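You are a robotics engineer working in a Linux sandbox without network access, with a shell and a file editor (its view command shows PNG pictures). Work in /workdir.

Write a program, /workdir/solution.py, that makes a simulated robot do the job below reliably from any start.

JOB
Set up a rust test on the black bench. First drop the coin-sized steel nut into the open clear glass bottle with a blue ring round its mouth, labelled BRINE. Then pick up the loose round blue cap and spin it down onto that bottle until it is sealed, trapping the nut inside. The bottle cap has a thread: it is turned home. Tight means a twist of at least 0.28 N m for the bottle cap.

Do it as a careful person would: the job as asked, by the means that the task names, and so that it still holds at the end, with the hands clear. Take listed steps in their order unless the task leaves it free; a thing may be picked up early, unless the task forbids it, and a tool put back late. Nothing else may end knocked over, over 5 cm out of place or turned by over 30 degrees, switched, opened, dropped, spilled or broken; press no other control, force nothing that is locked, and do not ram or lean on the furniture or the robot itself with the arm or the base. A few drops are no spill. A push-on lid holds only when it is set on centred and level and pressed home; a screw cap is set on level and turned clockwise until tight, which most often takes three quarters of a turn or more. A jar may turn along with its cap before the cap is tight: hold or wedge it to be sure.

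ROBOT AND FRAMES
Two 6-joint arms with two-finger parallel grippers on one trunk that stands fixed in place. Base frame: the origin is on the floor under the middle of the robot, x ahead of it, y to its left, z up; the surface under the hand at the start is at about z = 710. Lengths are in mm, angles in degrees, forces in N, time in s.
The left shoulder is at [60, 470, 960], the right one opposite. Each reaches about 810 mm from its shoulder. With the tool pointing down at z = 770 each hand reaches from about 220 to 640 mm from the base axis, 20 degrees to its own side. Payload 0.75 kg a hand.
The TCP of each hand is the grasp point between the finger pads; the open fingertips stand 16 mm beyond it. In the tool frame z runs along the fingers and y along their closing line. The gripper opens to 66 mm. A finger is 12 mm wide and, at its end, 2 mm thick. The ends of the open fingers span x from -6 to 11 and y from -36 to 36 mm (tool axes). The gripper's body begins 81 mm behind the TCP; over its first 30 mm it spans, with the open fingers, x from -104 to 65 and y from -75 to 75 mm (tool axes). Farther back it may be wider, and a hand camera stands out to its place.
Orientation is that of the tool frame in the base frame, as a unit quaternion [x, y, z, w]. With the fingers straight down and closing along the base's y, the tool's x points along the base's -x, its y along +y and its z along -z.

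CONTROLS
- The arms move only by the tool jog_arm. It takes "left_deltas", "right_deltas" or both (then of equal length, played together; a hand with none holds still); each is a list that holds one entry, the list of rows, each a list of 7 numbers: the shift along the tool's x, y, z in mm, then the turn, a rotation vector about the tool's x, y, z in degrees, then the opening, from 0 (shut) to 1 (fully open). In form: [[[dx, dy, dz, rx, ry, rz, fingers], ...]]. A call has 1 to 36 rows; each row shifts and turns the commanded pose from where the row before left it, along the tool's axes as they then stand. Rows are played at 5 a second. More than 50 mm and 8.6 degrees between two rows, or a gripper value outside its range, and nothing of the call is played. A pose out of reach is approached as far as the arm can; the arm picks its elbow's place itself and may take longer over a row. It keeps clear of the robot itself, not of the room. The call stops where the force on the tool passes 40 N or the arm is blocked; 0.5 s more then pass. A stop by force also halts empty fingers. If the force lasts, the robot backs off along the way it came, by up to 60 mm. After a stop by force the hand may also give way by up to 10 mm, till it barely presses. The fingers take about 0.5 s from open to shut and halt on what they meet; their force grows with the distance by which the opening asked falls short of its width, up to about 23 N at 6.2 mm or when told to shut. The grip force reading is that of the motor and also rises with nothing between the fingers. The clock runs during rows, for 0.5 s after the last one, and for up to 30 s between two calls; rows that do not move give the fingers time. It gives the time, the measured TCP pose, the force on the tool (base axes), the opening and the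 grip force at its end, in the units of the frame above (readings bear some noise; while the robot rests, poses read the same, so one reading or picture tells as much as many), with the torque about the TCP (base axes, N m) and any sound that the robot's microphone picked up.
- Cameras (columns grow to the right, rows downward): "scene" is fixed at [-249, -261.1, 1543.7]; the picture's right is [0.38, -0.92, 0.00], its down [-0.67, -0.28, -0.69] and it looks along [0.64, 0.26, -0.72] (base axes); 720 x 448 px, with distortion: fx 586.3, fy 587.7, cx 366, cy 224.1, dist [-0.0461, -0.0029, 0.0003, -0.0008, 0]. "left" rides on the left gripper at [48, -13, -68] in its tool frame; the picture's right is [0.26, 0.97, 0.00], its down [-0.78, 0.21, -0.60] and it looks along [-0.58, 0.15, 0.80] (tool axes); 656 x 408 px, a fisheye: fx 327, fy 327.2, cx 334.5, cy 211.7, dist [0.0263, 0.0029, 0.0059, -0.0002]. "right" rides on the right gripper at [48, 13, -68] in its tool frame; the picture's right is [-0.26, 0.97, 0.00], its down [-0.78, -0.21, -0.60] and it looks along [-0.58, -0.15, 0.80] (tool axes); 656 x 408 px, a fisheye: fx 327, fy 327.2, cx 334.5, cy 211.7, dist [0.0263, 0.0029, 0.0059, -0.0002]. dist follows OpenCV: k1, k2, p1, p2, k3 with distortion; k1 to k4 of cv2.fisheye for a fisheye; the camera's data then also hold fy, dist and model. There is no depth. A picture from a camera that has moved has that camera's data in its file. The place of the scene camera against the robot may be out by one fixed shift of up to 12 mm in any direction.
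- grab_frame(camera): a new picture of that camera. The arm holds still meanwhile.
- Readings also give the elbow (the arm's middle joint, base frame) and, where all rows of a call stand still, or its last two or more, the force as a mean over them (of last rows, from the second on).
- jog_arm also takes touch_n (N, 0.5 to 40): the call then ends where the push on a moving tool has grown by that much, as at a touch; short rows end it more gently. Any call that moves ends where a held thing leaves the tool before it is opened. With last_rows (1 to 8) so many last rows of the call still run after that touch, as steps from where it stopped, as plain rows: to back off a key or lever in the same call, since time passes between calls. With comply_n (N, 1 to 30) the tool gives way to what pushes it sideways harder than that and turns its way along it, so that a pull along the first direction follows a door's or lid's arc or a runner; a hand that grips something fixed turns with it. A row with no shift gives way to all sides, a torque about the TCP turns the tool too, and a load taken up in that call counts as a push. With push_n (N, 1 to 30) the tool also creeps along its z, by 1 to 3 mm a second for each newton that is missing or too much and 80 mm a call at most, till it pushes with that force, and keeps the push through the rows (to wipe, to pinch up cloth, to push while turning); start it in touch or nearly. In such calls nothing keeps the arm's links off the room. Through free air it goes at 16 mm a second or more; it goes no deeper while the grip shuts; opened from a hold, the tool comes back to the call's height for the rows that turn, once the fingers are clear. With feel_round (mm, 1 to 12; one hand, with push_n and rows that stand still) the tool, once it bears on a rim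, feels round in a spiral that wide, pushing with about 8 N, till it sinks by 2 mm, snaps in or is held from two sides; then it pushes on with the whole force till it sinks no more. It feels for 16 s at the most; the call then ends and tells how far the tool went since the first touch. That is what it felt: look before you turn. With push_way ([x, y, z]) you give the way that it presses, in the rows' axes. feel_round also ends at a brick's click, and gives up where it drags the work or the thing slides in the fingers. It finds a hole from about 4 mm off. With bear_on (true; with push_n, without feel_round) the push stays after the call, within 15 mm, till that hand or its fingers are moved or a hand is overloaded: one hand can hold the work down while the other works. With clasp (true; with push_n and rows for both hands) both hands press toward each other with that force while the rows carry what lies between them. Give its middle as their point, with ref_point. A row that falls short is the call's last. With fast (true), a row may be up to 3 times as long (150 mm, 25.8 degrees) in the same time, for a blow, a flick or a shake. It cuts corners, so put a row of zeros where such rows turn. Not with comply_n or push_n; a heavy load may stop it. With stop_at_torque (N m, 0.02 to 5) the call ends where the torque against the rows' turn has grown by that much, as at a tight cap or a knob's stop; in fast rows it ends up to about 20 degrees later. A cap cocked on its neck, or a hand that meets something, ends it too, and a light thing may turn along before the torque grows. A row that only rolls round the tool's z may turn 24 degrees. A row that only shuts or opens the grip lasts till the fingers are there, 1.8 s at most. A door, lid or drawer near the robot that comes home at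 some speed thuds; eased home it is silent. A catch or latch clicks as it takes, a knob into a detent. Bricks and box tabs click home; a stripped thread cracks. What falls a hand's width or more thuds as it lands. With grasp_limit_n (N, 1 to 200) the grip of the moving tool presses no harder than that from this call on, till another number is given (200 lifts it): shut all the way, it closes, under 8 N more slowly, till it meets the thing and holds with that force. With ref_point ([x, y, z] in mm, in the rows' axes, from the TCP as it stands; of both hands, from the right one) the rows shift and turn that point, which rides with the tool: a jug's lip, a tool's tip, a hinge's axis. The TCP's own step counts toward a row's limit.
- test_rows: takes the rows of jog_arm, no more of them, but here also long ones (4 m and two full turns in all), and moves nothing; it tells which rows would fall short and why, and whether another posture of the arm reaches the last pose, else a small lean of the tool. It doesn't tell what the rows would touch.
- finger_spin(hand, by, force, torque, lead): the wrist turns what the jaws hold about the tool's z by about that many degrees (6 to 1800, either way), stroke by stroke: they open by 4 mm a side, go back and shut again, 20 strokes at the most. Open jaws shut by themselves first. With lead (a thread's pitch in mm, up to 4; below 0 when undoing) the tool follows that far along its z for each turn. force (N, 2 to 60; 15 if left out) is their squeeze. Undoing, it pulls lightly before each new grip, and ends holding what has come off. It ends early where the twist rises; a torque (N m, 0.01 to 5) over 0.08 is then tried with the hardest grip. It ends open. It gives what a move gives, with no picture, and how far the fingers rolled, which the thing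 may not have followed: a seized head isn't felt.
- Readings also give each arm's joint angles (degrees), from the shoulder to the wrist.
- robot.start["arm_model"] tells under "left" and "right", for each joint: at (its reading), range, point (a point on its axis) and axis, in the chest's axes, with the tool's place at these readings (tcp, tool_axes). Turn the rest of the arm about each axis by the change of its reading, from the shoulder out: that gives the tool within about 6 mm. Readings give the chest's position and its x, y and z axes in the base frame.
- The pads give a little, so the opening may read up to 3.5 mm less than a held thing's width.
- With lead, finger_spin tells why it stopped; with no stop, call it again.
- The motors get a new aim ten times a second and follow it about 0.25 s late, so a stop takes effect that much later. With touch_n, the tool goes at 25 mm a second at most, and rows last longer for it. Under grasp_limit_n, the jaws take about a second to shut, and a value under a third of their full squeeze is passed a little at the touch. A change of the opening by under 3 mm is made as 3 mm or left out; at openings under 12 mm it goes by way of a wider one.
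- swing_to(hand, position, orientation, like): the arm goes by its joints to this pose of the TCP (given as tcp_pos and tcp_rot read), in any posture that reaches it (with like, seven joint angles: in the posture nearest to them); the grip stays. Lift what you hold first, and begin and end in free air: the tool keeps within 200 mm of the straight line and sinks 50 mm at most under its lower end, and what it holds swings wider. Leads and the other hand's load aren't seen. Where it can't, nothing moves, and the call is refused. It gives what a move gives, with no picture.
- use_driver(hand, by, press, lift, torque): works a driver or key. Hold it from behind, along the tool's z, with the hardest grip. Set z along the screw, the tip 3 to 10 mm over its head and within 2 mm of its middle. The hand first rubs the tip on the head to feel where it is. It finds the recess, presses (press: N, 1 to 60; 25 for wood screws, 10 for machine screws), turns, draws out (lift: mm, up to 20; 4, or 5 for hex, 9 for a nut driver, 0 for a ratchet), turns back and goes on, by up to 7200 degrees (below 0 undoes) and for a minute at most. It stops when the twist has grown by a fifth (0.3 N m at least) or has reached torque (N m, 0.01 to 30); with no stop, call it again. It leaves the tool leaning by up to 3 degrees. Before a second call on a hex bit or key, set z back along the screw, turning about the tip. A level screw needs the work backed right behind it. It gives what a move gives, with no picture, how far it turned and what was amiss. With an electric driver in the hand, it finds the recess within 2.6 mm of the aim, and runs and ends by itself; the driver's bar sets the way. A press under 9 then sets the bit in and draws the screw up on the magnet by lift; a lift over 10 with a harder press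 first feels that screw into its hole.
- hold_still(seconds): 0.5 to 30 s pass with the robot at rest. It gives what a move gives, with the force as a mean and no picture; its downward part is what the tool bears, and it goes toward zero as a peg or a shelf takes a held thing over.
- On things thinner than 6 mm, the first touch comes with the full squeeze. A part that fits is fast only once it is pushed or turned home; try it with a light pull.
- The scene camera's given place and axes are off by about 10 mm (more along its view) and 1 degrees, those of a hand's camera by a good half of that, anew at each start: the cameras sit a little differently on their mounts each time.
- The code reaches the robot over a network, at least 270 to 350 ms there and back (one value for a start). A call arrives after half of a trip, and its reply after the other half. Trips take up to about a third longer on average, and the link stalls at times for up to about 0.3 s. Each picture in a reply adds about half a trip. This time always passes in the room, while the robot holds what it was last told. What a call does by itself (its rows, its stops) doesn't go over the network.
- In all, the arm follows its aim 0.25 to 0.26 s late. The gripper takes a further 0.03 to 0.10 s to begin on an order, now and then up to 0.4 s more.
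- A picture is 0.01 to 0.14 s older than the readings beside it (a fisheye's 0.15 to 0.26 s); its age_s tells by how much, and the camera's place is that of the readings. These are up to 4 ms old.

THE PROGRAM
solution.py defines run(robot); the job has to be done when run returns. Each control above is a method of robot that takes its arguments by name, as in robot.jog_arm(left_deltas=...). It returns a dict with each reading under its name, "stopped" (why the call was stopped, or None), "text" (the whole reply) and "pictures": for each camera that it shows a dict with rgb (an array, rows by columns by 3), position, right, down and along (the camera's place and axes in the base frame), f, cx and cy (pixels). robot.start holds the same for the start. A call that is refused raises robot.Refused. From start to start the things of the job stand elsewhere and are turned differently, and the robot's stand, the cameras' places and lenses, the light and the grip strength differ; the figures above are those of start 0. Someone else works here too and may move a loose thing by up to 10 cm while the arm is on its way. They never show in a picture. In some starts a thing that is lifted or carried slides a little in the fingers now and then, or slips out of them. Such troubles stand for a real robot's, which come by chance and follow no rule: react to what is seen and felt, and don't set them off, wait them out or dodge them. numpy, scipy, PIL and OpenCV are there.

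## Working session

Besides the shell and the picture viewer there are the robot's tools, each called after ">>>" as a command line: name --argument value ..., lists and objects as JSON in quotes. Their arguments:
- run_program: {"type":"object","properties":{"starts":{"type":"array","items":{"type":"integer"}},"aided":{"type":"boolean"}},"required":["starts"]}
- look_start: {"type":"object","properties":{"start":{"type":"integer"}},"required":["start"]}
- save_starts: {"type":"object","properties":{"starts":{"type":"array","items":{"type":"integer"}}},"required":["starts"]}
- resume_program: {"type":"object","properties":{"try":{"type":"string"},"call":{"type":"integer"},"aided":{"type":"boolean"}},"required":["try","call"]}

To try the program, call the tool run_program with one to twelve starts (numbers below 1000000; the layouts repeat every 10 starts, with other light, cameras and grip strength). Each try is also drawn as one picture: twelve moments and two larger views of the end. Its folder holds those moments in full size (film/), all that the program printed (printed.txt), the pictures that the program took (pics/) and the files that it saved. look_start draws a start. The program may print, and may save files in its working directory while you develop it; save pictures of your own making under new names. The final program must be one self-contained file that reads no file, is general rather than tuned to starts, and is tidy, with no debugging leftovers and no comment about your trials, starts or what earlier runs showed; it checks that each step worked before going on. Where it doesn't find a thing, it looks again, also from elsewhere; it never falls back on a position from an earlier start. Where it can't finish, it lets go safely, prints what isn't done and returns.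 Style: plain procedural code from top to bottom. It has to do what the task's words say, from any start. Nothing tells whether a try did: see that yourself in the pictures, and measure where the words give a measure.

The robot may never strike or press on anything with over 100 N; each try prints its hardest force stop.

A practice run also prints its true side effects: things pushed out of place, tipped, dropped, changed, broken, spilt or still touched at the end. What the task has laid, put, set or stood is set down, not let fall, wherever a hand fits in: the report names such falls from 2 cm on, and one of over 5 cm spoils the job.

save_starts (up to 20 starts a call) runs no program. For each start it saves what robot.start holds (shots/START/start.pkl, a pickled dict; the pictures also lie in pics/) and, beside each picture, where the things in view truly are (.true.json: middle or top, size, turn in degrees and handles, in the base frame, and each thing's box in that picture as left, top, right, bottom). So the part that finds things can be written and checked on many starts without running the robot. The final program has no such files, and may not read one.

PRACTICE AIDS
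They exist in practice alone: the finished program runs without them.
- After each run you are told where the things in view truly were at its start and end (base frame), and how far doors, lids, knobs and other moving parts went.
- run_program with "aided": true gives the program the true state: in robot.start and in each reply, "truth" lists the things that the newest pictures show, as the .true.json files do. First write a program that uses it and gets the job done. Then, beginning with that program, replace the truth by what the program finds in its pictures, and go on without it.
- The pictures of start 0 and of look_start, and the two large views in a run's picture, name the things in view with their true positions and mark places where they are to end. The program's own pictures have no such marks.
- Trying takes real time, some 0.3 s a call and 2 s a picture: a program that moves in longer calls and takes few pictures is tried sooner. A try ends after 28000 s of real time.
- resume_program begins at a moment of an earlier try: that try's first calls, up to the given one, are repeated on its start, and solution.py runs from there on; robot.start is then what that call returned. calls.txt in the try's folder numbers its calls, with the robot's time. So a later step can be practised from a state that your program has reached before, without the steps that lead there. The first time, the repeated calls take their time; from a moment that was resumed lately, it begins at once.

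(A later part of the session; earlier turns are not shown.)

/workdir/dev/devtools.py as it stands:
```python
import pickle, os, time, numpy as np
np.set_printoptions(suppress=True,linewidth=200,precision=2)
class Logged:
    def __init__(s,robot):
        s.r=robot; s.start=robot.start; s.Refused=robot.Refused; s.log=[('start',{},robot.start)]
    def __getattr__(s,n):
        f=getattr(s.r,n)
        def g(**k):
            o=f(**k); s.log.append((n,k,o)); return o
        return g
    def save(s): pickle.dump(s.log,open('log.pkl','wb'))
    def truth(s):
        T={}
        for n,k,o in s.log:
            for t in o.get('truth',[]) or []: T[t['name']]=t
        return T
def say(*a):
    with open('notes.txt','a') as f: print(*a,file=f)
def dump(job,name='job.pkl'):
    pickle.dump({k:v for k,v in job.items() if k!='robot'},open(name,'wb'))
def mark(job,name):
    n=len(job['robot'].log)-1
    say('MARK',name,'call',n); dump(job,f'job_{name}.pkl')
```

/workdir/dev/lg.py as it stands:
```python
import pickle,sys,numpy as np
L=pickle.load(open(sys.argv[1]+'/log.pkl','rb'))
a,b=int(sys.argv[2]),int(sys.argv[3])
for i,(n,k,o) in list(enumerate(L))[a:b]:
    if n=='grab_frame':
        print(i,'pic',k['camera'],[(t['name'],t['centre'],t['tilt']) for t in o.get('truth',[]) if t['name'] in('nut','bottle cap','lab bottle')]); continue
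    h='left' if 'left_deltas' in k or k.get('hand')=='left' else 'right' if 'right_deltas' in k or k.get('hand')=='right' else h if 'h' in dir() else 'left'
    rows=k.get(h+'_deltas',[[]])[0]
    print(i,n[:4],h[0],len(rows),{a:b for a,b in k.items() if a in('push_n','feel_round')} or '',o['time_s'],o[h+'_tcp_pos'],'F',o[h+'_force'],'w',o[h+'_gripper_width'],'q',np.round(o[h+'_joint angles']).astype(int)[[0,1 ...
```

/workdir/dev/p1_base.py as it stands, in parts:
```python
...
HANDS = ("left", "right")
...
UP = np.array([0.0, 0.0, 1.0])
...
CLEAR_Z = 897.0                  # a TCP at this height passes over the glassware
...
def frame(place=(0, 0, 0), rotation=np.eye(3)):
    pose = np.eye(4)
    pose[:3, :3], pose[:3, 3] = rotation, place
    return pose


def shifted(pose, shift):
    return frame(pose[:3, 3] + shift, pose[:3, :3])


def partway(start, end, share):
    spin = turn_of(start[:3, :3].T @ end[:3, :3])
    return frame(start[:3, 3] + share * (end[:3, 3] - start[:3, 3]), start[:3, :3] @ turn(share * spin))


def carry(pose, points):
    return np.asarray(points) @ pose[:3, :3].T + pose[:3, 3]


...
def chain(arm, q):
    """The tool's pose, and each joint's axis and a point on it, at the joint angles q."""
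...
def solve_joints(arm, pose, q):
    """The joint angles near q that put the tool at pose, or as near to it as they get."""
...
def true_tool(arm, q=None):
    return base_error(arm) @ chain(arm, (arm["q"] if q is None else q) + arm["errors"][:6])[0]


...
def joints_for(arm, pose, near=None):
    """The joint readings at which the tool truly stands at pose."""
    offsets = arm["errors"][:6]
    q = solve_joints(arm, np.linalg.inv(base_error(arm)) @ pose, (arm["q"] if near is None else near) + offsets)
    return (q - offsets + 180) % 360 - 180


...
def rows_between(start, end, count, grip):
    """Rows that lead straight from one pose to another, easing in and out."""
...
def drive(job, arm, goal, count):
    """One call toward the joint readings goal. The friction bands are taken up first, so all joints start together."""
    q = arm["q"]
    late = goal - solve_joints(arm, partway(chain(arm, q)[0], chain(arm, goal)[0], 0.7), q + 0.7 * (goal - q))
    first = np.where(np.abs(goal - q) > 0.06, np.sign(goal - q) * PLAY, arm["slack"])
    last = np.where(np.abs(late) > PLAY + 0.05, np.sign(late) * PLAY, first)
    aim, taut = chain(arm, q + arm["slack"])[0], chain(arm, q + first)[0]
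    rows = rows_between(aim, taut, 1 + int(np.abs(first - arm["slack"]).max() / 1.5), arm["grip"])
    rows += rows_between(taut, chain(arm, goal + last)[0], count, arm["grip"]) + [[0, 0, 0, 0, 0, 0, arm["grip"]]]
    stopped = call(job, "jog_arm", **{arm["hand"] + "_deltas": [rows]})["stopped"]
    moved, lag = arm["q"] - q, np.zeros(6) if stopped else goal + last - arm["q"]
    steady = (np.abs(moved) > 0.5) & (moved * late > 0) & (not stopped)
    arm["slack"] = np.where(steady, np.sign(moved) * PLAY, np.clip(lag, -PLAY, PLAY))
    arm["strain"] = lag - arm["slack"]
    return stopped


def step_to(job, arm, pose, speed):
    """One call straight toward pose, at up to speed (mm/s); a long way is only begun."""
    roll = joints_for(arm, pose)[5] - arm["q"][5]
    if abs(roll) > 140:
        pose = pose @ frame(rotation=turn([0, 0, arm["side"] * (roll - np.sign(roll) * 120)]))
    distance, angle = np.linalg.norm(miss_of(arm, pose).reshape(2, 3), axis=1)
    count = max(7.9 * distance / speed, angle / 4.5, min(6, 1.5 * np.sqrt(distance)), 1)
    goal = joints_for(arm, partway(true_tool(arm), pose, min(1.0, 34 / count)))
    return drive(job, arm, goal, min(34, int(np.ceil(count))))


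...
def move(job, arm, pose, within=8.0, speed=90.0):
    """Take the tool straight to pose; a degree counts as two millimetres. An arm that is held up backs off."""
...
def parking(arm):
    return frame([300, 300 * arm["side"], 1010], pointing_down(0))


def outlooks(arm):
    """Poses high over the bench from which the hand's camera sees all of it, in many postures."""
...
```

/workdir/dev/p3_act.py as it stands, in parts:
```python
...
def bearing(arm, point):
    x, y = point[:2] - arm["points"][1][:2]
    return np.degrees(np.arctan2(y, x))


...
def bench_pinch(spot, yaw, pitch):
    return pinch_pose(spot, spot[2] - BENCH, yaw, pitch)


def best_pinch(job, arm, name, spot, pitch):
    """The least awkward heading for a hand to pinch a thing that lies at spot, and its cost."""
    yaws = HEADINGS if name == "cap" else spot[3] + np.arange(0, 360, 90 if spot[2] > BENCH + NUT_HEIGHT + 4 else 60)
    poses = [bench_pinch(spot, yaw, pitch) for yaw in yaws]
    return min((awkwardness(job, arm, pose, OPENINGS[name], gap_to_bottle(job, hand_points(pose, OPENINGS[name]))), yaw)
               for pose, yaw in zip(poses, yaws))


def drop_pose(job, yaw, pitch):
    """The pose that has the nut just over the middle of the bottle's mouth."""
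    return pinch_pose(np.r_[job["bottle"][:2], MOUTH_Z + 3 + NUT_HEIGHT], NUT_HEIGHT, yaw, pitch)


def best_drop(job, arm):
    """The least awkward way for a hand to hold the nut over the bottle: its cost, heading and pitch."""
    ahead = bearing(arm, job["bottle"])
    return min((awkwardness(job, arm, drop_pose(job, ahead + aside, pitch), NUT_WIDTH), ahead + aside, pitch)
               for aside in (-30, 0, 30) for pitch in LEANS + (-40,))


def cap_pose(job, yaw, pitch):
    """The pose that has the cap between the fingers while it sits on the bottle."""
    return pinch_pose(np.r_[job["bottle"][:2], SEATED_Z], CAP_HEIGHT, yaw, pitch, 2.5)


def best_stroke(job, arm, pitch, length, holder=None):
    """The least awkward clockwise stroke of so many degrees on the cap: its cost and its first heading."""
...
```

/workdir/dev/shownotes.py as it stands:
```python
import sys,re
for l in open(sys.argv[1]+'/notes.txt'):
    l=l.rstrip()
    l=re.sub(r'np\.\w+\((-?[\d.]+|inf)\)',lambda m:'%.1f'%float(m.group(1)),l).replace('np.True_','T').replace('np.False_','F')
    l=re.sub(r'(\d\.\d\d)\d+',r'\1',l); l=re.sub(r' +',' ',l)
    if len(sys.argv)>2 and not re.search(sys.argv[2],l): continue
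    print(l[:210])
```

>>> run_program --starts '[23,27,35,34,22]' --aided true

```text
start 23: the program ran to its end; ended at 550 s after 250 calls; force stops 0; side effects: none; picture: runs/030_start23/film.png
truly, at the start (base frame, mm): nut middle [264.0, -193.0, 714.0], turned -150.0 degrees; lab bottle middle [414.0, 62.0, 780.0], turned -101.0 degrees; conical flask middle [530.0, -20.0, 782.0], turned -90.0 degrees; petri dish middle [500.0, -140.0, 717.0], turned -90.0 degrees; bottle cap middle [300.0, 170.0, 718.0], turned -90.0 degrees; pad of report forms middle [490.0, -290.0, 714.0], turned -85.0 degrees; marker cap middle [476.0, 146.0, 718.0], turned -176.0 degrees; marker pen middle [471.0, 197.0, 719.0], turned -176.0 degrees; stirrer plate heat dial middle [573.0, 195.0, 760.0], turned to 270.0 degrees (shut 270.0, open 0.0); stirrer plate stir dial middle [573.0, 105.0, 760.0], turned to 0.0 degrees (shut 0.0, open 180.0); measuring cylinder middle [700.0, -40.0, 835.0], turned -90.0 degrees; lab balance tare button middle [641.0, -300.0, 771.0], slid to -0.0 (shut 0.0, open 2.0)
truly, at the end (base frame, mm): nut middle [418.0, 81.0, 718.0], turned 77.0 degrees; lab bottle middle [414.0, 62.0, 780.0], turned -101.0 degrees; bottle cap middle [300.0, 170.0, 718.0], turned -90.0 degrees; pad of report forms middle [490.0, -290.0, 714.0], turned -85.0 degrees; marker pen middle [471.0, 197.0, 719.0], turned -176.0 degrees; medium lab beaker middle [510.0, 410.0, 757.0], turned -80.0 degrees; petri dish middle [500.0, -140.0, 717.0], turned -90.0 degrees; marker cap middle [476.0, 146.0, 718.0], turned -176.0 degrees; small lab beaker middle [561.0, 321.0, 748.0], turned -120.0 degrees; stirrer plate heat dial middle [573.0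, 195.0, 760.0], turned to 270.0 degrees (shut 270.0, open 0.0); lab balance tare button middle [641.0, -300.0, 771.0], slid to -0.0 (shut 0.0, open 2.0); first strip end middle [470.0, 504.0, 711.0], turned to 0.0 degrees (shut 0.0, open 90.0); blue bottle cap middle [660.0, 450.0, 878.0], turned -90.0 degrees; conical flask middle [530.0, -20.0, 782.0], turned -90.0 degrees; stirrer plate stir dial middle [573.0, 105.0, 760.0], turned to 0.0 degrees (shut 0.0, open 180.0); second strip end middle [501.0, 519.0, 711.0], turned to 0.0 degrees (shut 0.0, open 90.0)
truly, parts that move: stirrer plate heat dial turns from 270 (shut) to 0 (open) degrees: 270 at the start, 270 to 270 on the way, 270 at the end; stirrer plate stir dial turns from 0 (shut) to 180 (open) degrees: 0 at the start, 0 to 0 on the way, 0 at the end; lab balance tare button slides from 0 (shut) to 2 (open) mm: -0 at the start, -0 to -0 on the way, -0 at the end; first strip end turns from 0 (shut) to 90 (open) degrees: 0 at the start, 0 to 0 on the way, 0 at the end; second strip end turns from 0 (shut) to 90 (open) degrees: 0 at the start, 0 to 0 on the way, 0 at the end; third strip end turns from 0 (shut) to 90 (open) degrees: 0 at the start, 0 to 0 on the way, 0 at the end; lab balance side door slides from 0 (shut) to 108 (open) mm: 0 at the start, 0 to 0 on the way, 0 at the end

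start 27: the program ran to its end; ended at 793 s after 352 calls; force stops 0; side effects: none; picture: runs/030_start27/film.png
truly, at the start (base frame, mm): nut middle [339.0, -185.0, 714.0], turned 46.0 degrees; lab bottle middle [352.0, -87.0, 780.0], turned 145.0 degrees; bottle cap middle [300.0, 120.0, 718.0], turned -90.0 degrees; marker cap middle [476.0, 96.0, 718.0], turned -176.0 degrees; marker pen middle [471.0, 147.0, 719.0], turned -176.0 degrees; stirrer plate stir dial middle [573.0, 55.0, 760.0], turned to 0.0 degrees (shut 0.0, open 180.0); stirrer plate heat dial middle [573.0, 145.0, 760.0], turned to 270.0 degrees (shut 270.0, open 0.0); conical flask middle [530.0, -70.0, 782.0], turned -90.0 degrees; small lab beaker middle [561.0, 271.0, 748.0], turned -120.0 degrees; medium lab beaker middle [510.0, 360.0, 757.0], turned -80.0 degrees
truly, at the end (base frame, mm): nut middle [350.0, -91.0, 718.0], turned -1.0 degrees; lab bottle middle [352.0, -87.0, 780.0], turned 145.0 degrees; bottle cap middle [300.0, 120.0, 718.0], turned -90.0 degrees; medium lab beaker middle [510.0, 360.0, 757.0], turned -80.0 degrees; pad of report forms middle [490.0, -340.0, 714.0], turned -85.0 degrees; marker pen middle [471.0, 147.0, 719.0], turned -176.0 degrees; petri dish middle [500.0, -190.0, 717.0], turned -90.0 degrees; small lab beaker middle [561.0, 271.0, 748.0], turned -120.0 degrees; first strip end middle [470.0, 454.0, 711.0], turned to 0.0 degrees (shut 0.0, open 90.0); blue bottle cap middle [660.0, 400.0, 878.0], turned -90.0 degrees; marker cap middle [476.0, 96.0, 718.0], turned -176.0 degrees; aluminium strip middle [470.0, 504.0, 711.0], turned -90.0 degrees; stirrer plate heat dial middle [573.0, 145.0, 760.0], turned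 to 270.0 degrees (shut 270.0, open 0.0); conical flask middle [530.0, -70.0, 782.0], turned -90.0 degrees; lab balance tare button middle [641.0, -350.0, 771.0], slid to -0.0 (shut 0.0, open 2.0); fourth strip end middle [567.0, 464.0, 711.0], turned to 0.0 degrees (shut 0.0, open 90.0)
truly, parts that move: stirrer plate stir dial turns from 0 (shut) to 180 (open) degrees: 0 at the start, 0 to 0 on the way, 0 at the end; stirrer plate heat dial turns from 270 (shut) to 0 (open) degrees: 270 at the start, 270 to 270 on the way, 270 at the end; first strip end turns from 0 (shut) to 90 (open) degrees: 0 at the start, 0 to 0 on the way, 0 at the end; second strip end turns from 0 (shut) to 90 (open) degrees: 0 at the start, 0 to 0 on the way, 0 at the end; fourth strip end turns from 0 (shut) to 90 (open) degrees: 0 at the start, 0 to 0 on the way, 0 at the end; lab balance tare button slides from 0 (shut) to 2 (open) mm: -0 at the start, -0 to -0 on the way, -0 at the end; third strip end turns from 0 (shut) to 90 (open) degrees: 0 at the start, 0 to 0 on the way, 0 at the end; lab balance side door slides from 0 (shut) to 108 (open) mm: 0 at the start, 0 to 0 on the way, 0 at the end

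start 35: the program crashed; ended at 190 s after 88 calls; force stops 0; side effects: none; picture: runs/030_start35/film.png
truly, at the start (base frame, mm): nut middle [412.0, -125.0, 714.0], turned -175.0 degrees; lab bottle middle [430.0, -10.0, 780.0], turned 106.0 degrees; conical flask middle [530.0, -20.0, 782.0], turned -90.0 degrees; petri dish middle [500.0, -140.0, 717.0], turned -90.0 degrees; bottle cap middle [300.0, 170.0, 718.0], turned -90.0 degrees; pad of report forms middle [490.0, -290.0, 714.0], turned -85.0 degrees; marker pen middle [471.0, 197.0, 719.0], turned -176.0 degrees; marker cap middle [476.0, 146.0, 718.0], turned -176.0 degrees; stirrer plate heat dial middle [573.0, 195.0, 760.0], turned to 270.0 degrees (shut 270.0, open 0.0); stirrer plate stir dial middle [573.0, 105.0, 760.0], turned to 0.0 degrees (shut 0.0, open 180.0); lab balance tare button middle [641.0, -300.0, 771.0], slid to -0.0 (shut 0.0, open 2.0); measuring cylinder middle [700.0, -40.0, 835.0], turned -90.0 degrees
truly, at the end (base frame, mm): nut middle [412.0, -125.0, 714.0], turned -175.0 degrees; lab bottle middle [430.0, -10.0, 780.0], turned 106.0 degrees; petri dish middle [500.0, -140.0, 717.0], turned -90.0 degrees; pad of report forms middle [490.0, -290.0, 714.0], turned -85.0 degrees; conical flask middle [530.0, -20.0, 782.0], turned -90.0 degrees; bottle cap middle [300.0, 170.0, 718.0], turned -90.0 degrees; lab balance tare button middle [641.0, -300.0, 771.0], slid to -0.0 (shut 0.0, open 2.0); marker pen middle [471.0, 197.0, 719.0], turned -176.0 degrees; medium lab beaker middle [510.0, 410.0, 757.0], turned -80.0 degrees; marker cap middle [476.0, 146.0, 718.0], turned -176.0 degrees; small lab beaker middle [561.0, 321.0, 748.0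], turned -120.0 degrees; measuring cylinder middle [700.0, -40.0, 835.0], turned -90.0 degrees; stirrer plate stir dial middle [573.0, 105.0, 760.0], turned to 0.0 degrees (shut 0.0, open 180.0); stirrer plate heat dial middle [573.0, 195.0, 760.0], turned to 270.0 degrees (shut 270.0, open 0.0); first strip end middle [470.0, 504.0, 711.0], turned to 0.0 degrees (shut 0.0, open 90.0); balance pan middle [761.0, -240.0, 803.0], turned -90.0 degrees
truly, parts that move: stirrer plate heat dial turns from 270 (shut) to 0 (open) degrees: 270 at the start, 270 to 270 on the way, 270 at the end; stirrer plate stir dial turns from 0 (shut) to 180 (open) degrees: 0 at the start, 0 to 0 on the way, 0 at the end; lab balance tare button slides from 0 (shut) to 2 (open) mm: -0 at the start, -0 to -0 on the way, -0 at the end; first strip end turns from 0 (shut) to 90 (open) degrees: 0 at the start, 0 to 0 on the way, 0 at the end; second strip end turns from 0 (shut) to 90 (open) degrees: 0 at the start, 0 to 0 on the way, 0 at the end; third strip end turns from 0 (shut) to 90 (open) degrees: 0 at the start, 0 to 0 on the way, 0 at the end; lab balance side door slides from 0 (shut) to 108 (open) mm: 0 at the start, 0 to 0 on the way, 0 at the end
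Traceback (most recent call last):
  File "solution.py", line 16, in run
    if pick_up(job,arm,'nut',best_pinch(job,arm,'nut',job['nut'],pitch)[1],pitch): break
       ~~~~~~~^^^^^^^^^^^^^^^^^^^^^^^^^^^^^^^^^^^^^^^^^^^^^^^^^^^^^^^^^^^^^^^^^^^
  File "p3_act", line 235, in pick_up
  File "p3_act", line 43, in go_over
  File "p1_base", line 256, in move
  File "p1_base", line 213, in drive
  File "p1_base", line 178, in call
  File "/workdir/dev/devtools.py", line 9, in g
    o=f(**k); s.log.append((n,k,o)); return o
Refused: the rows must be a list of 1 to 36 entries

During handling of the above exception, another exception occurred:

Traceback (most recent call last):
  File "solution.py", line 24, in run
    finally: let_go(job); dump(job,'job_end.pkl'); robot.save()
             ~~~~~~^^^^^
  File "p3_act", line 673, in let_go
  File "p3_act", line 36, in park
  File "p1_base", line 246, in move
  File "p1_base", line 229, in step_to
  File "p1_base", line 213, in drive
  File "p1_base", line 178, in call
  File "/workdir/dev/devtools.py", line 9, in g
    o=f(**k); s.log.append((n,k,o)); return o
Refused: the rows must be a list of 1 to 36 entries

start 34: the program ran to its end; ended at 340 s after 151 calls; force stops 0; side effects: none; picture: runs/030_start34/film.png
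truly, at the start (base frame, mm): nut middle [427.0, -74.0, 714.0], turned -165.0 degrees; lab bottle middle [291.0, -2.0, 780.0], turned 120.0 degrees; bottle cap middle [300.0, 120.0, 718.0], turned -90.0 degrees; marker pen middle [471.0, 147.0, 719.0], turned -176.0 degrees; marker cap middle [476.0, 96.0, 718.0], turned -176.0 degrees; stirrer plate heat dial middle [573.0, 145.0, 760.0], turned to 270.0 degrees (shut 270.0, open 0.0); stirrer plate stir dial middle [573.0, 55.0, 760.0], turned to 0.0 degrees (shut 0.0, open 180.0); conical flask middle [530.0, -70.0, 782.0], turned -90.0 degrees; small lab beaker middle [561.0, 271.0, 748.0], turned -120.0 degrees; medium lab beaker middle [510.0, 360.0, 757.0], turned -80.0 degrees; petri dish middle [500.0, -190.0, 717.0], turned -90.0 degrees
truly, at the end (base frame, mm): nut middle [349.0, -107.0, 714.0], turned -155.0 degrees; lab bottle middle [291.0, -2.0, 780.0], turned 120.0 degrees; medium lab beaker middle [510.0, 360.0, 757.0], turned -80.0 degrees; bottle cap middle [300.0, 120.0, 718.0], turned -90.0 degrees; pad of report forms middle [490.0, -340.0, 714.0], turned -85.0 degrees; marker pen middle [471.0, 147.0, 719.0], turned -176.0 degrees; small lab beaker middle [561.0, 271.0, 748.0], turned -120.0 degrees; first strip end middle [470.0, 454.0, 711.0], turned to 0.0 degrees (shut 0.0, open 90.0); petri dish middle [500.0, -190.0, 717.0], turned -90.0 degrees; second strip end middle [501.0, 469.0, 711.0], turned to 0.0 degrees (shut 0.0, open 90.0); marker cap middle [476.0, 96.0, 718.0], turned -176.0 degrees; stirrer plate heat dial middle [573.0, 145.0, 760.0], turned to 270.0 degrees (shut 270.0, open 0.0); conical flask middle [535.0, -66.0, 782.0], turned -90.0 degrees; lab balance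 tare button middle [641.0, -350.0, 771.0], slid to -0.0 (shut 0.0, open 2.0); water bottle middle [660.0, 400.0, 796.0], turned -90.0 degrees; stirrer plate stir dial middle [573.0, 55.0, 760.0], turned to 0.0 degrees (shut 0.0, open 180.0)
truly, parts that move: stirrer plate heat dial turns from 270 (shut) to 0 (open) degrees: 270 at the start, 270 to 270 on the way, 270 at the end; stirrer plate stir dial turns from 0 (shut) to 180 (open) degrees: 0 at the start, 0 to 0 on the way, 0 at the end; first strip end turns from 0 (shut) to 90 (open) degrees: 0 at the start, 0 to 0 on the way, 0 at the end; second strip end turns from 0 (shut) to 90 (open) degrees: 0 at the start, 0 to 0 on the way, 0 at the end; third strip end turns from 0 (shut) to 90 (open) degrees: 0 at the start, 0 to 0 on the way, 0 at the end; lab balance tare button slides from 0 (shut) to 2 (open) mm: -0 at the start, -0 to -0 on the way, -0 at the end; lab balance side door slides from 0 (shut) to 108 (open) mm: 0 at the start, 0 to 0 on the way, 0 at the end; fourth strip end turns from 0 (shut) to 90 (open) degrees: 0 at the start, 0 to 0 on the way, 0 at the end

start 22: the program ran to its end; ended at 801 s after 364 calls; force stops 0; side effects: none; picture: runs/030_start22/film.png
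truly, at the start (base frame, mm): nut middle [476.0, -195.0, 714.0], turned -100.0 degrees; lab bottle middle [323.0, -117.0, 780.0], turned 156.0 degrees; bottle cap middle [350.0, 70.0, 718.0], turned -90.0 degrees; marker cap middle [526.0, 46.0, 718.0], turned -176.0 degrees; marker pen middle [521.0, 97.0, 719.0], turned -176.0 degrees
truly, at the end (base frame, mm): nut middle [326.0, -120.0, 718.0], turned -153.0 degrees; lab bottle middle [323.0, -117.0, 780.0], turned 156.0 degrees; medium lab beaker middle [560.0, 310.0, 757.0], turned -80.0 degrees; bottle cap middle [350.0, 70.0, 718.0], turned -90.0 degrees; first strip end middle [520.0, 404.0, 711.0], turned to 0.0 degrees (shut 0.0, open 90.0); pad of report forms middle [540.0, -390.0, 714.0], turned -85.0 degrees; petri dish middle [550.0, -240.0, 717.0], turned -90.0 degrees; aluminium strip middle [520.0, 454.0, 711.0], turned -90.0 degrees; second strip end middle [551.0, 419.0, 711.0], turned to 0.0 degrees (shut 0.0, open 90.0); marker pen middle [521.0, 97.0, 719.0], turned -176.0 degrees; conical flask middle [580.0, -120.0, 782.0], turned -90.0 degrees; small lab beaker middle [611.0, 221.0, 748.0], turned -120.0 degrees; aluminium strip middle [551.0, 469.0, 711.0], turned -90.0 degrees; third strip end middle [588.0, 407.0, 711.0], turned to 0.0 degrees (shut 0.0, open 90.0); blue bottle cap middle [710.0, 350.0, 878.0], turned -90.0 degrees; spent specimen piece middle [515.0, 525.0, 711.0], turned 180.0 degrees
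truly, parts that move: first strip end turns from 0 (shut) to 90 (open) degrees: 0 at the start, 0 to 0 on the way, 0 at the end; second strip end turns from 0 (shut) to 90 (open) degrees: 0 at the start, 0 to 0 on the way, 0 at the end; third strip end turns from 0 (shut) to 90 (open) degrees: 0 at the start, 0 to 0 on the way, 0 at the end; green buffer plunger slides from 0 (shut) to 19 (open) mm: -0 at the start, -0 to -0 on the way, -0 at the end; fourth strip end turns from 0 (shut) to 90 (open) degrees: 0 at the start, 0 to 0 on the way, 0 at the end; stirrer plate heat dial turns from 270 (shut) to 0 (open) degrees: 270 at the start, 270 to 270 on the way, 270 at the end; stirrer plate stir dial turns from 0 (shut) to 180 (open) degrees: 0 at the start, 0 to 0 on the way, 0 at the end; lab balance tare button slides from 0 (shut) to 2 (open) mm: -0 at the start, -0 to -0 on the way, -0 at the end
```

```bash
cd /workdir && for s in 23 27 35 34 22; do echo == $s; python3 dev/shownotes.py runs/030_start$s 'SPOT|plan|grip|TRUTH|FAIL|BLOCK|no pick|sunken|File' | sed -E "s/\('bottle cap.*//" | cut -c1-150; done; python3 dev/lg.py runs/030_start34 88 151 | cut -c1-170
```

```text
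== 23
SPOT (200, -150) 83.33 right 36
 gripped nut [ 275.24 -190.78 725.39] [ 274.65 -189.91 727.97] 15.3
TRUTH put t=277 ('nut', ([199.0, -151.0, 714.0], -180.0, 0, [710.0, 718.0])) 
plan nut (68.5, 'right', 6.8, 36, T)
 gripped nut [ 212.06 -150.53 725.26] [ 211.5 -151.3 727.97] 15.3
TRUTH back t=352 ('nut', ([264.0, -191.0, 714.0], -118.0, 0, [710.0, 718.0])) 
SPOT (192, -215) inf left -24
SPOT (215, -110) 75.98 right 36
 gripped nut [ 269.77 -185.05 724.05] [ 270.25 -184.37 727.97] 15.3
TRUTH put t=438 ('nut', ([217.0, -109.0, 714.0], 154.0, 0, [710.0, 718.0])) 
plan nut (54.6, 'right', -21.8, 36, T)
 gripped nut [ 228.31 -114.19 726.04] [ 228.36 -114.54 727.97] 15.3
 sunken 0.43
 sunken 0.90
TRUTH nut t=537 ('nut', ([418.0, 81.0, 718.0], 77.0, 180, [714.0, 722.0])) 
== 27
SPOT (362, -142) 285.16 right 36
 gripped nut [ 345.14 -195.18 725.46] [ 344.54 -195.33 727.97] 15.4
TRUTH put t=285 ('nut', ([362.0, -140.0, 714.0], 61.0, 0, [710.0, 718.0])) 
plan nut (247.7, 'right', 304.0, 36, T)
 gripped nut [ 371.93 -148.06 725.99] [ 370.87 -149.09 727.97] 15.4
TRUTH back t=377 ('nut', ([339.0, -185.0, 714.0], 60.0, 0, [710.0, 718.0])) 
SPOT (400, -140) 270.26 right -24
 gripped nut [ 345.53 -189.78 727.22] [ 344.95 -191.34 728.56] 15.4
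TRUTH put t=469 ('nut', ([400.0, -141.0, 714.0], 17.0, 0, [710.0, 718.0])) 
plan nut (221.6, 'right', 258.1, 36, T)
 gripped nut [ 403.16 -151.57 725.78] [ 401.41 -151.37 727.97] 15.4
TRUTH back t=587 ('nut', ([342.0, -187.0, 714.0], 60.0, 0, [710.0, 718.0])) 
SPOT (300, -112) inf left -24
SPOT (425, -165) 272.16 right -24
 gripped nut [ 349.66 -192.34 726.96] [ 348.42 -193.69 728.56] 15.4
TRUTH put t=683 ('nut', ([423.0, -168.0, 714.0], -9.0, 0, [710.0, 718.0])) 
plan nut (227.6, 'right', 54.9, -24, T)
 gripped nut [ 424.27 -172.4 727.44] [ 421.76 -173.78 728.56] 15.4
 sunken 0.87
TRUTH nut t=782 ('nut', ([350.0, -91.0, 718.0], -1.0, 0, [714.0, 722.0])) 
== 35
SPOT (432, -68) 379.88 right 36
== 34
SPOT (462, -30) 274.49 right -12
 gripped nut [ 360.34 -103.43 727.62] [ 358.32 -103.02 728.4 ] 15.2
FAIL the right arm was held up on its way Traceback (most recent call last):
 File "solution.py", line 18, in run
 File "p3_act", line 270, in put_down
 File "p1_base", line 264, in place
 File "p1_base", line 257, in move
TRUTH fail t=301 ('nut', ([467.0, -23.0, 772.0], 179.0, 2, [768.0, 777.0])) 
== 22
SPOT (520, -170) 292.24 right 12
 gripped nut [ 476.46 -192.02 725.11] [ 477.33 -192.11 728.4 ] 15.3
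TRUTH put t=291 ('nut', ([521.0, -171.0, 714.0], -61.0, 0, [710.0, 718.0])) 
plan nut (208.4, 'right', -0.2, -24, T)
plan nut (23.6, 'right', 125.6, 0, T)
 gripped nut [467.39 -95.71 726.86] [466.97 -95.56 727.5 ] 15.2
TRUTH back t=434 ('nut', ([472.0, -195.0, 714.0], -61.0, 0, [710.0, 718.0])) 
SPOT (500, -125) 62.53 right 24
 gripped nut [ 472.28 -188.43 725.28] [ 473. -187.65 728.56] 15.3
TRUTH put t=522 ('nut', ([500.0, -124.0, 714.0], -43.0, 0, [710.0, 718.0])) 
plan nut (47.5, 'right', 135.5, 24, T)
 gripped nut [ 499.41 -116.67 725.83] [ 499.21 -117.67 728.56] 15.3
TRUTH back t=613 ('nut', ([476.0, -196.0, 714.0], -60.0, 0, [710.0, 718.0])) 
SPOT (490, -280) 60.40 right 24
 gripped nut [ 475.8 -188.27 724.73] [ 476.03 -188.7 728.56] 15.3
TRUTH put t=698 ('nut', ([492.0, -281.0, 714.0], -27.0, 0, [710.0, 718.0])) 
plan nut (42.2, 'right', 153.3, 24, T)
 gripped nut [ 490.64 -277.39 725.76] [ 490.39 -277.11 728.56] 15.3
 sunken 0.84
TRUTH nut t=791 ('nut', ([326.0, -120.0, 718.0], -153.0, 0, [714.0, 722.0])) 
88 jog_ r 27  198.6 [428.6, -87.2, 903.2] F [-19.4, -21.3, -3.4] w 65.9 q [49, 44, 52, -8, 89, 95] 
89 jog_ r 4  200.9 [429.1, -87.2, 903.5] F [-12.5, -15.6, -0.8] w 34.0 q [49, 44, 52, -9, 89, 95] 
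90 hold r 0  202.3 [429.1, -87.1, 903.1] F [-11.7, -14.8, -1.4] w 34.0 q [49, 44, 52, -9, 89, 95] 
91 hold r 0  203.7 [429.1, -87.0, 903.1] F [-10.4, -13.5, -0.5] w 34.0 q [49, 44, 52, -9, 89, 95] 
92 pic right [('nut', [427.0, -74.0, 714.0], 0), ('lab bottle', [291.0, -2.0, 780.0], 0), ('bottle cap', [300.0, 120.0, 718.0], 0)]
93 jog_ r 14  208.3 [428.8, -84.9, 805.4] F [1.4, 2.5, 5.0] w 34.0 q [50, 51, 58, -9, 77, 98] 
94 hold r 0  209.7 [428.7, -85.2, 804.9] F [0.8, 1.4, 5.5] w 34.0 q [50, 51, 58, -9, 77, 98] 
95 hold r 0  211.1 [428.4, -85.2, 804.6] F [-0.2, 0.0, 4.5] w 34.0 q [50, 51, 58, -9, 77, 98] 
96 pic right [('nut', [427.0, -74.0, 714.0], 0), ('lab bottle', [291.0, -2.0, 780.0], 0), ('bottle cap', [300.0, 120.0, 718.0], 0)]
97 jog_ r 8  214.7 [429.0, -86.7, 756.2] F [-0.3, 0.0, 4.5] w 34.0 q [50, 56, 59, -10, 72, 99] 
98 hold r 0  216.1 [429.1, -87.1, 754.2] F [4.7, 6.6, 3.2] w 34.0 q [50, 56, 60, -10, 71, 100] 
99 hold r 0  217.6 [428.9, -87.4, 753.8] F [4.5, 4.9, 3.0] w 34.0 q [50, 56, 60, -10, 71, 100] 
100 hold r 0  219.0 [428.6, -87.8, 753.3] F [2.4, 4.3, 2.8] w 34.0 q [50, 56, 60, -10, 71, 100] 
101 hold r 0  220.4 [428.4, -88.0, 753.0] F [3.5, 2.4, 3.8] w 34.0 q [50, 56, 60, -10, 71, 100] 
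102 pic right [('nut', [350.0, -105.0, 714.0], 0), ('lab bottle', [291.0, -2.0, 780.0], 0), ('bottle cap', [300.0, 120.0, 718.0], 0)]
103 jog_ r 8  223.7 [426.8, -91.7, 770.6] F [9.3, 10.1, -8.2] w 34.0 q [49, 54, 60, -10, 74, 99] 
104 jog_ r 8  226.1 [428.9, -87.8, 783.5] F [10.5, 11.6, -9.2] w 34.0 q [49, 53, 60, -10, 74, 99] 
105 jog_ r 13  229.6 [426.7, -87.8, 902.3] F [-1.8, 0.1, -8.7] w 34.0 q [49, 44, 52, -8, 90, 95] 
106 jog_ r 31  236.6 [353.6, -118.5, 904.6] F [12.5, 13.8, -2.3] w 34.0 q [46, 20, 93, 12, 60, -43] 
107 jog_ r 4  238.3 [353.4, -118.9, 904.5] F [12.6, 14.3, -3.4] w 34.0 q [46, 20, 94, 12, 60, -44] 
108 hold r 0  239.7 [353.1, -119.6, 904.5] F [11.2, 11.7, -2.7] w 34.0 q [46, 20, 94, 12, 60, -44] 
109 hold r 0  241.1 [353.1, -119.8, 904.6] F [10.8, 11.6, -2.8] w 34.0 q [46, 20, 94, 12, 60, -44] 
110 pic right [('nut', [350.0, -105.0, 714.0], 0), ('lab bottle', [291.0, -2.0, 780.0], 0), ('bottle cap', [300.0, 120.0, 718.0], 0)]
111 jog_ r 14  245.9 [354.3, -114.6, 812.7] F [1.3, 2.3, 6.7] w 34.0 q [46, 30, 98, 15, 47, -47] 
112 jog_ r 8  248.3 [354.5, -119.5, 802.1] F [1.3, 1.6, 6.4] w 34.0 q [46, 31, 98, 14, 46, -47] 
113 jog_ r 3  249.7 [353.7, -118.4, 801.6] F [2.1, 2.4, 5.7] w 34.0 q [46, 31, 98, 15, 46, -48] 
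114 hold r 0  251.2 [353.4, -118.7, 801.2] F [0.7, 1.2, 5.8] w 34.0 q [46, 31, 98, 15, 46, -48] 
115 hold r 0  252.6 [353.2, -118.9, 801.0] F [0.6, 1.0, 5.1] w 34.0 q [46, 31, 98, 15, 46, -48] 
116 pic right [('nut', [350.0, -105.0, 714.0], 0), ('lab bottle', [291.0, -2.0, 780.0], 0), ('bottle cap', [300.0, 120.0, 718.0], 0)]
117 jog_ r 8  255.9 [352.6, -119.2, 756.6] F [-3.5, -3.6, 5.9] w 34.0 q [46, 37, 98, 16, 41, -49] 
118 jog_ r 3  257.4 [352.8, -119.0, 756.1] F [-6.0, -5.5, 6.2] w 34.0 q [46, 37, 98, 16, 41, -49] 
119 hold r 0  258.8 [352.9, -118.7, 756.0] F [-6.0, -5.8, 5.1] w 34.0 q [46, 37, 98, 16, 41, -49] 
120 pic right [('nut', [350.0, -105.0, 714.0], 0), ('lab bottle', [291.0, -2.0, 780.0], 0), ('bottle cap', [300.0, 120.0, 718.0], 0)]
121 jog_ r 8  262.2 [354.1, -116.4, 740.8] F [-8.4, -8.9, 6.3] w 34.0 q [46, 39, 98, 17, 38, -50] 
122 jog_ r 3  263.6 [354.7, -115.6, 740.9] F [-2.5, -2.3, 4.2] w 34.0 q [46, 39, 98, 17, 38, -50] 
123 jog_ r 3  265.0 [353.8, -116.7, 740.5] F [-3.7, -2.9, 3.7] w 34.0 q [46, 39, 98, 16, 38, -50] 
124 jog_ r 7  267.2 [353.7, -119.3, 731.2] F [-7.7, -7.7, 5.7] w 34.0 q [46, 40, 98, 17, 38, -50] 
125 jog_ r 3  268.7 [354.0, -116.7, 731.6] F [-6.0, -4.5, 6.0] w 34.0 q [46, 40, 98, 18, 37, -51] 
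126 jog_ r 3  270.1 [354.3, -116.8, 731.1] F [-12.3, -10.1, 6.6] w 34.0 q [46, 40, 98, 18, 37, -51] 
127 jog_ r 3  271.7 [354.0, -117.1, 731.1] F [-3.9, -4.6, -0.6] w 34.0 q [46, 40, 98, 18, 38, -51] 
128 hold r 0  273.2 [354.2, -117.0, 731.3] F [-3.4, -3.2, -1.2] w 34.0 q [46, 40, 98, 18, 38, -51] 
129 pic right [('nut', [350.0, -105.0, 714.0], 0), ('lab bottle', [291.0, -2.0, 780.0], 0), ('bottle cap', [300.0, 120.0, 718.0], 0)]
130 jog_ r 5  276.1 [354.4, -116.9, 731.2] F [-3.0, -4.6, 8.2] w 34.0 q [46, 40, 98, 18, 38, -51] 
131 jog_ r 4  277.9 [355.8, -117.8, 730.9] F [-3.3, -5.7, 7.8] w 15.2 q [46, 40, 98, 17, 38, -50] 
132 jog_ r 8  280.3 [351.6, -120.7, 747.4] F [7.9, 10.0, -10.5] w 15.2 q [46, 38, 98, 16, 41, -49] 
133 jog_ r 8  282.8 [355.2, -118.7, 761.4] F [8.4, 9.4, -10.2] w 15.2 q [46, 36, 98, 16, 41, -49] 
134 jog_ r 15  286.6 [352.5, -123.4, 899.3] F [-1.3, -0.9, -10.5] w 15.2 q [45, 21, 94, 12, 61, -44] 
135 jog_ r 14  290.2 [464.9, -42.9, 910.9] F [-23.1, -22.4, -4.5] w 15.2 q [44, 47, 46, 7, 79, -18] 
136 jog_ r 8  292.7 [465.7, -47.5, 901.9] F [1.2, 2.2, 5.7] w 15.2 q [44, 47, 47, 6, 79, -17] 
137 jog_ r 20  297.5 [475.2, -34.7, 783.1] F [-19.1, -17.5, 27.1] w 15.2 q [45, 55, 55, 6, 59, -18] 
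138 jog_ r 15  301.4 [469.0, -37.5, 787.8] F [2.3, 2.6, -8.2] w 15.2 q [44, 55, 54, 7, 62, -17] 
139 jog_ l 4  303.0 [297.4, 300.6, 1016.9] F [0.2, -0.5, 0.1] w 65.9 q [35, -13, 112, 1, 79, 35] 
140 jog_ r 8  305.4 [469.0, -38.2, 816.8] F [-0.6, -1.3, -9.9] w 15.2 q [44, 53, 53, 7, 66, -17] 
141 jog_ r 10  308.2 [470.4, -37.1, 903.8] F [-2.8, -4.4, -7.4] w 15.2 q [44, 48, 44, 7, 78, -16] 
142 jog_ r 15  312.1 [354.3, -120.1, 902.4] F [14.5, 13.6, -2.1] w 15.2 q [46, 21, 93, 12, 61, -44] 
143 jog_ r 20  316.9 [352.8, -113.5, 754.4] F [-2.1, -0.5, 6.7] w 15.2 q [46, 37, 99, 17, 39, -51] 
144 jog_ r 8  319.4 [351.9, -118.2, 742.5] F [-7.9, -8.3, 5.9] w 15.2 q [46, 38, 99, 17, 39, -51] 
145 jog_ r 8  321.8 [351.9, -119.2, 731.5] F [-9.5, -9.3, 6.8] w 15.2 q [46, 40, 98, 17, 38, -52] 
146 jog_ r 4  323.8 [352.7, -118.4, 731.2] F [-9.6, -9.1, 6.5] w 34.4 q [46, 40, 98, 17, 38, -52] 
147 jog_ r 8  326.3 [351.5, -120.8, 752.1] F [10.6, 12.3, -10.2] w 34.4 q [46, 37, 99, 16, 41, -50] 
148 jog_ r 7  328.5 [352.3, -120.8, 760.6] F [6.9, 6.3, -8.7] w 34.4 q [46, 36, 99, 16, 42, -50] 
149 jog_ r 15  332.3 [349.7, -122.3, 900.5] F [-1.0, -0.4, -9.9] w 34.4 q [46, 21, 94, 12, 61, -45] 
150 jog_ r 4  334.1 [350.3, -121.6, 901.7] F [-0.4, -0.5, -8.5] w 65.9 q [46, 20, 94, 12, 61, -45] 
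```

```bash
cd /workdir && tail -8 runs/030_start35/calls.txt; ls runs/030_start35; python3 - <<'E'
exec(open('/workdir/dev/head.py').read())
job=pickle.load(open('runs/030_start35/job_cal.pkl','rb'))
arm=job['right']; c,yaw=best_pinch(job,arm,'nut',job['nut'],36); print(c,yaw)
pose=bench_pinch(job['nut'],yaw,36); hi=shifted(pose,UP*(CLEAR_Z-pose[2,3]))
print(arm['q'],joints_for(arm,hi),joints_for(arm,pose),bearing(arm,carry(pose,[0,0,-WRIST])))
a=true_tool(arm); q=arm['q']
for s in np.linspace(0,1,11):
    q=joints_for(arm,partway(a,hi,s),q); print(q.round())
E
```

```text
79 150.5 s grab_frame
80 154.6 s jog_arm
81 156.0 s hold_still
82 156.3 s grab_frame
83 162.3 s jog_arm
84 185.9 s jog_arm
85 187.8 s jog_arm
86 189.4 s jog_arm
calls.txt
film
film.png
job_cal.pkl
notes.txt
pics
printed.txt
solution.py
40.64174284484963 182.74424788385005
[ 34.94 -12.14 112.3    0.79  78.94  34.52] [ 56.91  19.1  104.22 -44.6   42.41 -99.12] [ 56.75  41.63 106.24 -73.44  29.03 -63.89] 56.57323774168521
[ 35. -12. 112.   1.  79.  35.]
[ 34. -11. 113.   5.  73.  49.]
[ 34. -10. 115.   8.  65.  64.]
[ 35.  -9. 117.  10.  57.  81.]
[ 37.  -8. 119.   9.  48.  99.]
[ 40.  -6. 121.   5.  39. 121.]
[ 44.  -3. 121.  -4.  32. 149.]
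[  48.    1.  120.  -19.   29. -178.]
[  52.    7.  117.  -34.   30. -145.]
[  55.   13.  112.  -42.   35. -119.]
[ 57.  19. 104. -45.  42. -99.]
```

```bash
cd /workdir && python3 - <<'E'
p='dev/p1_base.py'; s=open(p).read()
old=s[s.index('    roll = joints_for(arm, pose)[5] - arm["q"][5]'):s.index('    distance, angle = np.linalg.norm')]
new='''    way = joints_for(arm, pose) - arm["q"]
    winding = np.abs(way[[0, 3, 5]]).sum()
    if winding > 150:            # so long a turn has to go round the way that the joints can
        halfway = true_tool(arm, arm["q"] + way * 110 / winding)
        pose = frame(partway(true_tool(arm), pose, 110 / winding)[:3, 3], halfway[:3, :3])
'''
s=s.replace(old,new)
s=s.replace('''rows_between(aim, taut, 1 + int(np.abs(first - arm["slack"]).max() / 1.5), arm["grip"])''','''rows_between(aim, taut, min(35 - count, 1 + int(np.abs(first - arm["slack"]).max() / 1.5)), arm["grip"])''')
open(p,'w').write(s)
E
cat > dev/t28.py <<'E'
# kinematic dry run of move() between poses that the planner may choose
exec(open('/workdir/dev/head.py').read())
import sys,collections
say=lambda *a: None
rng=np.random.default_rng(int(sys.argv[2]))
job=pickle.load(open(sys.argv[1],'rb'))
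LOG=[]
def drive(job,arm,goal,count):
    a,b=chain(arm,arm['q'])[0],chain(arm,goal)[0]; q=arm['q']; P=[q]
    for s in np.linspace(0,1,13)[1:]:
        q=solve_joints(arm,partway(a,b,s),q); P.append(q)
    P=np.array(P); LOG.append((P,goal)); arm['q']=q; arm['strain']=np.zeros(6)
def sample(arm):
    while True:
        k=rng.integers(6)
        if k==0: return 'park',parking(arm)
        if k==1: return 'out',outlooks(arm)[rng.integers(12)]
        if k in (2,3):
            name=('nut','cap')[k-2]; spot=job[name].copy(); spot[:2]+=rng.uniform(-75,75,2); spot[3]=rng.uniform(0,60)*(k==2)
            pitch=rng.choice([0,12,-12,24,-24,36,48] if k==2 else LEANS+(12,24,36))
            c,yaw=best_pinch(job,arm,name,spot,pitch)
            if c<150: return '%s%d'%(name,pitch),bench_pinch(spot,yaw,pitch)
        if k==4:
            c,yaw,pitch=best_drop(job,arm)
            if c<150: return 'drop',drop_pose(job,yaw,pitch)
        if k==5:
            pitch=rng.choice(LEANS); c,yaw=best_stroke(job,arm,pitch,60)
            if c<150: return 'set%d'%pitch,cap_pose(job,yaw,pitch)
n=0;bad=collections.Counter()
for it in range(400):
    arm=job[HANDS[it%2]]; name,pose=sample(arm); q0=arm['q']; LOG.clear()
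    hi=shifted(pose,UP*max(0,CLEAR_Z-pose[2,3]))
    try:
        for p in (hi,pose,hi): move(job,arm,p,within=4)
    except Blocked as e: print('blocked',name,q0.round(),arm['q'].round())
    P=np.concatenate([l[0] for l in LOG]+[[arm['q']]]); issue=[]
    if LOG and max(np.abs(l[0][-1]-l[1]).max() for l in LOG)>1: issue.append('othergoal')
    for j in range(6):
        if P[:,j].max()>arm['range'][j,1]-2 or P[:,j].min()<arm['range'][j,0]+2: issue.append('range%d'%j)
    if P[:,4].min()<8: issue.append('sing')
    if issue:
        print(arm['hand'],name,issue,q0.round(),'->',arm['q'].round(),'minj5',P[:,4].min().round(),'j6',P[:,5].min().round(),P[:,5].max().round()); bad[tuple(issue)]+=1
        arm['q']=np.array([35.,-12,112,0,80,35])
print(bad)
E
(python3 dev/t28.py runs/030_start35/job_cal.pkl 1 > /tmp/a1.txt & python3 dev/t28.py runs/029_start11/job_cal.pkl 2 > /tmp/a2.txt; wait); cat /tmp/a1.txt /tmp/a2.txt | cut -c1-200 | tail -90
```

```text
left cap-32 ['othergoal', 'range3', 'range5', 'sing'] [53. 40. 62. -2. 58. -0.] -> [ 44.  -1. 131.  -7.  18.   8.] minj5 2.0 j6 -0.0 177.0
left cap-20 ['sing'] [ 36. -11. 112.  -2.  79.  35.] -> [ 40.   2. 123.  -1.  35.  -1.] minj5 3.0 j6 -6.0 35.0
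left cap-32 ['sing'] [ 48.  11. 108.  -2.  72.  -3.] -> [ 40.  -0. 131.  -1.  18.  -1.] minj5 -16.0 j6 -3.0 18.0
right cap-32 ['range1'] [ 55.  18. 102. -20.  42.  44.] -> [ 65.  55.  38.  29.  74. -73.] minj5 41.0 j6 -84.0 44.0
right cap-32 ['range1'] [ 35. -12. 112.   0.  80.  35.] -> [70. 56. 36. -0. 55. -3.] minj5 36.0 j6 -3.0 35.0
Counter({('sing',): 2, ('range1',): 2, ('othergoal', 'range3', 'range5', 'sing'): 1})
left cap-26 ['sing'] [ 37. -12. 113.  -3.  79.  39.] -> [ 56.   7. 118.  -7.  29.  11.] minj5 2.0 j6 11.0 103.0
left cap-26 ['sing'] [69. 39. 63. -3. 78.  3.] -> [ 56.   7. 118.  -7.  29.  11.] minj5 2.0 j6 3.0 106.0
left cap-32 ['sing'] [ 53.  14. 106.  -4.  40.   6.] -> [ 55.  13. 112.   5.  23.  -9.] minj5 4.0 j6 -144.0 6.0
left cap-20 ['sing'] [ 57.  18.  88.  -3.  75. 118.] -> [ 48.   0. 125.  -1.  34.  -2.] minj5 2.0 j6 -29.0 118.0
left cap-32 ['othergoal', 'range5', 'sing'] [ 72.  30.  80. -11.  58.  37.] -> [ 49.   6. 122.   1.  20.  -2.] minj5 2.0 j6 -173.0 37.0
left cap-20 ['sing'] [ 37. -12. 113.  -3.  79.  39.] -> [ 50.   3. 122.  -2.  35.   2.] minj5 4.0 j6 1.0 39.0
left cap-32 ['othergoal', 'range3', 'range5', 'sing'] [69. 39. 63. -3. 78.  3.] -> [ 50.  10. 117.  -1.  21.  -0.] minj5 0.0 j6 -218.0 5.0
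right cap36 ['range1'] [ 35. -11. 111.   0.  82.  35.] -> [ 54.  55.  39.  34.  75. 108.] minj5 60.0 j6 35.0 108.0
left cap-32 ['sing'] [ 37. -12. 113.  -3.  79.  39.] -> [ 56.  12. 114. -10.  22.  14.] minj5 5.0 j6 14.0 157.0
right cap36 ['range1'] [ 47.  32.  66.  12. 100. -52.] -> [ 59.  53.  43.  27.  60. 130.] minj5 45.0 j6 -52.0 130.0
right cap36 ['range1'] [ 35. -11. 111.   0.  82.  35.] -> [ 62.  56.  37.  25.  62. 134.] minj5 46.0 j6 35.0 134.0
Counter({('sing',): 6, ('range1',): 3, ('othergoal', 'range5', 'sing'): 1, ('othergoal', 'range3', 'range5', 'sing'): 1})
```

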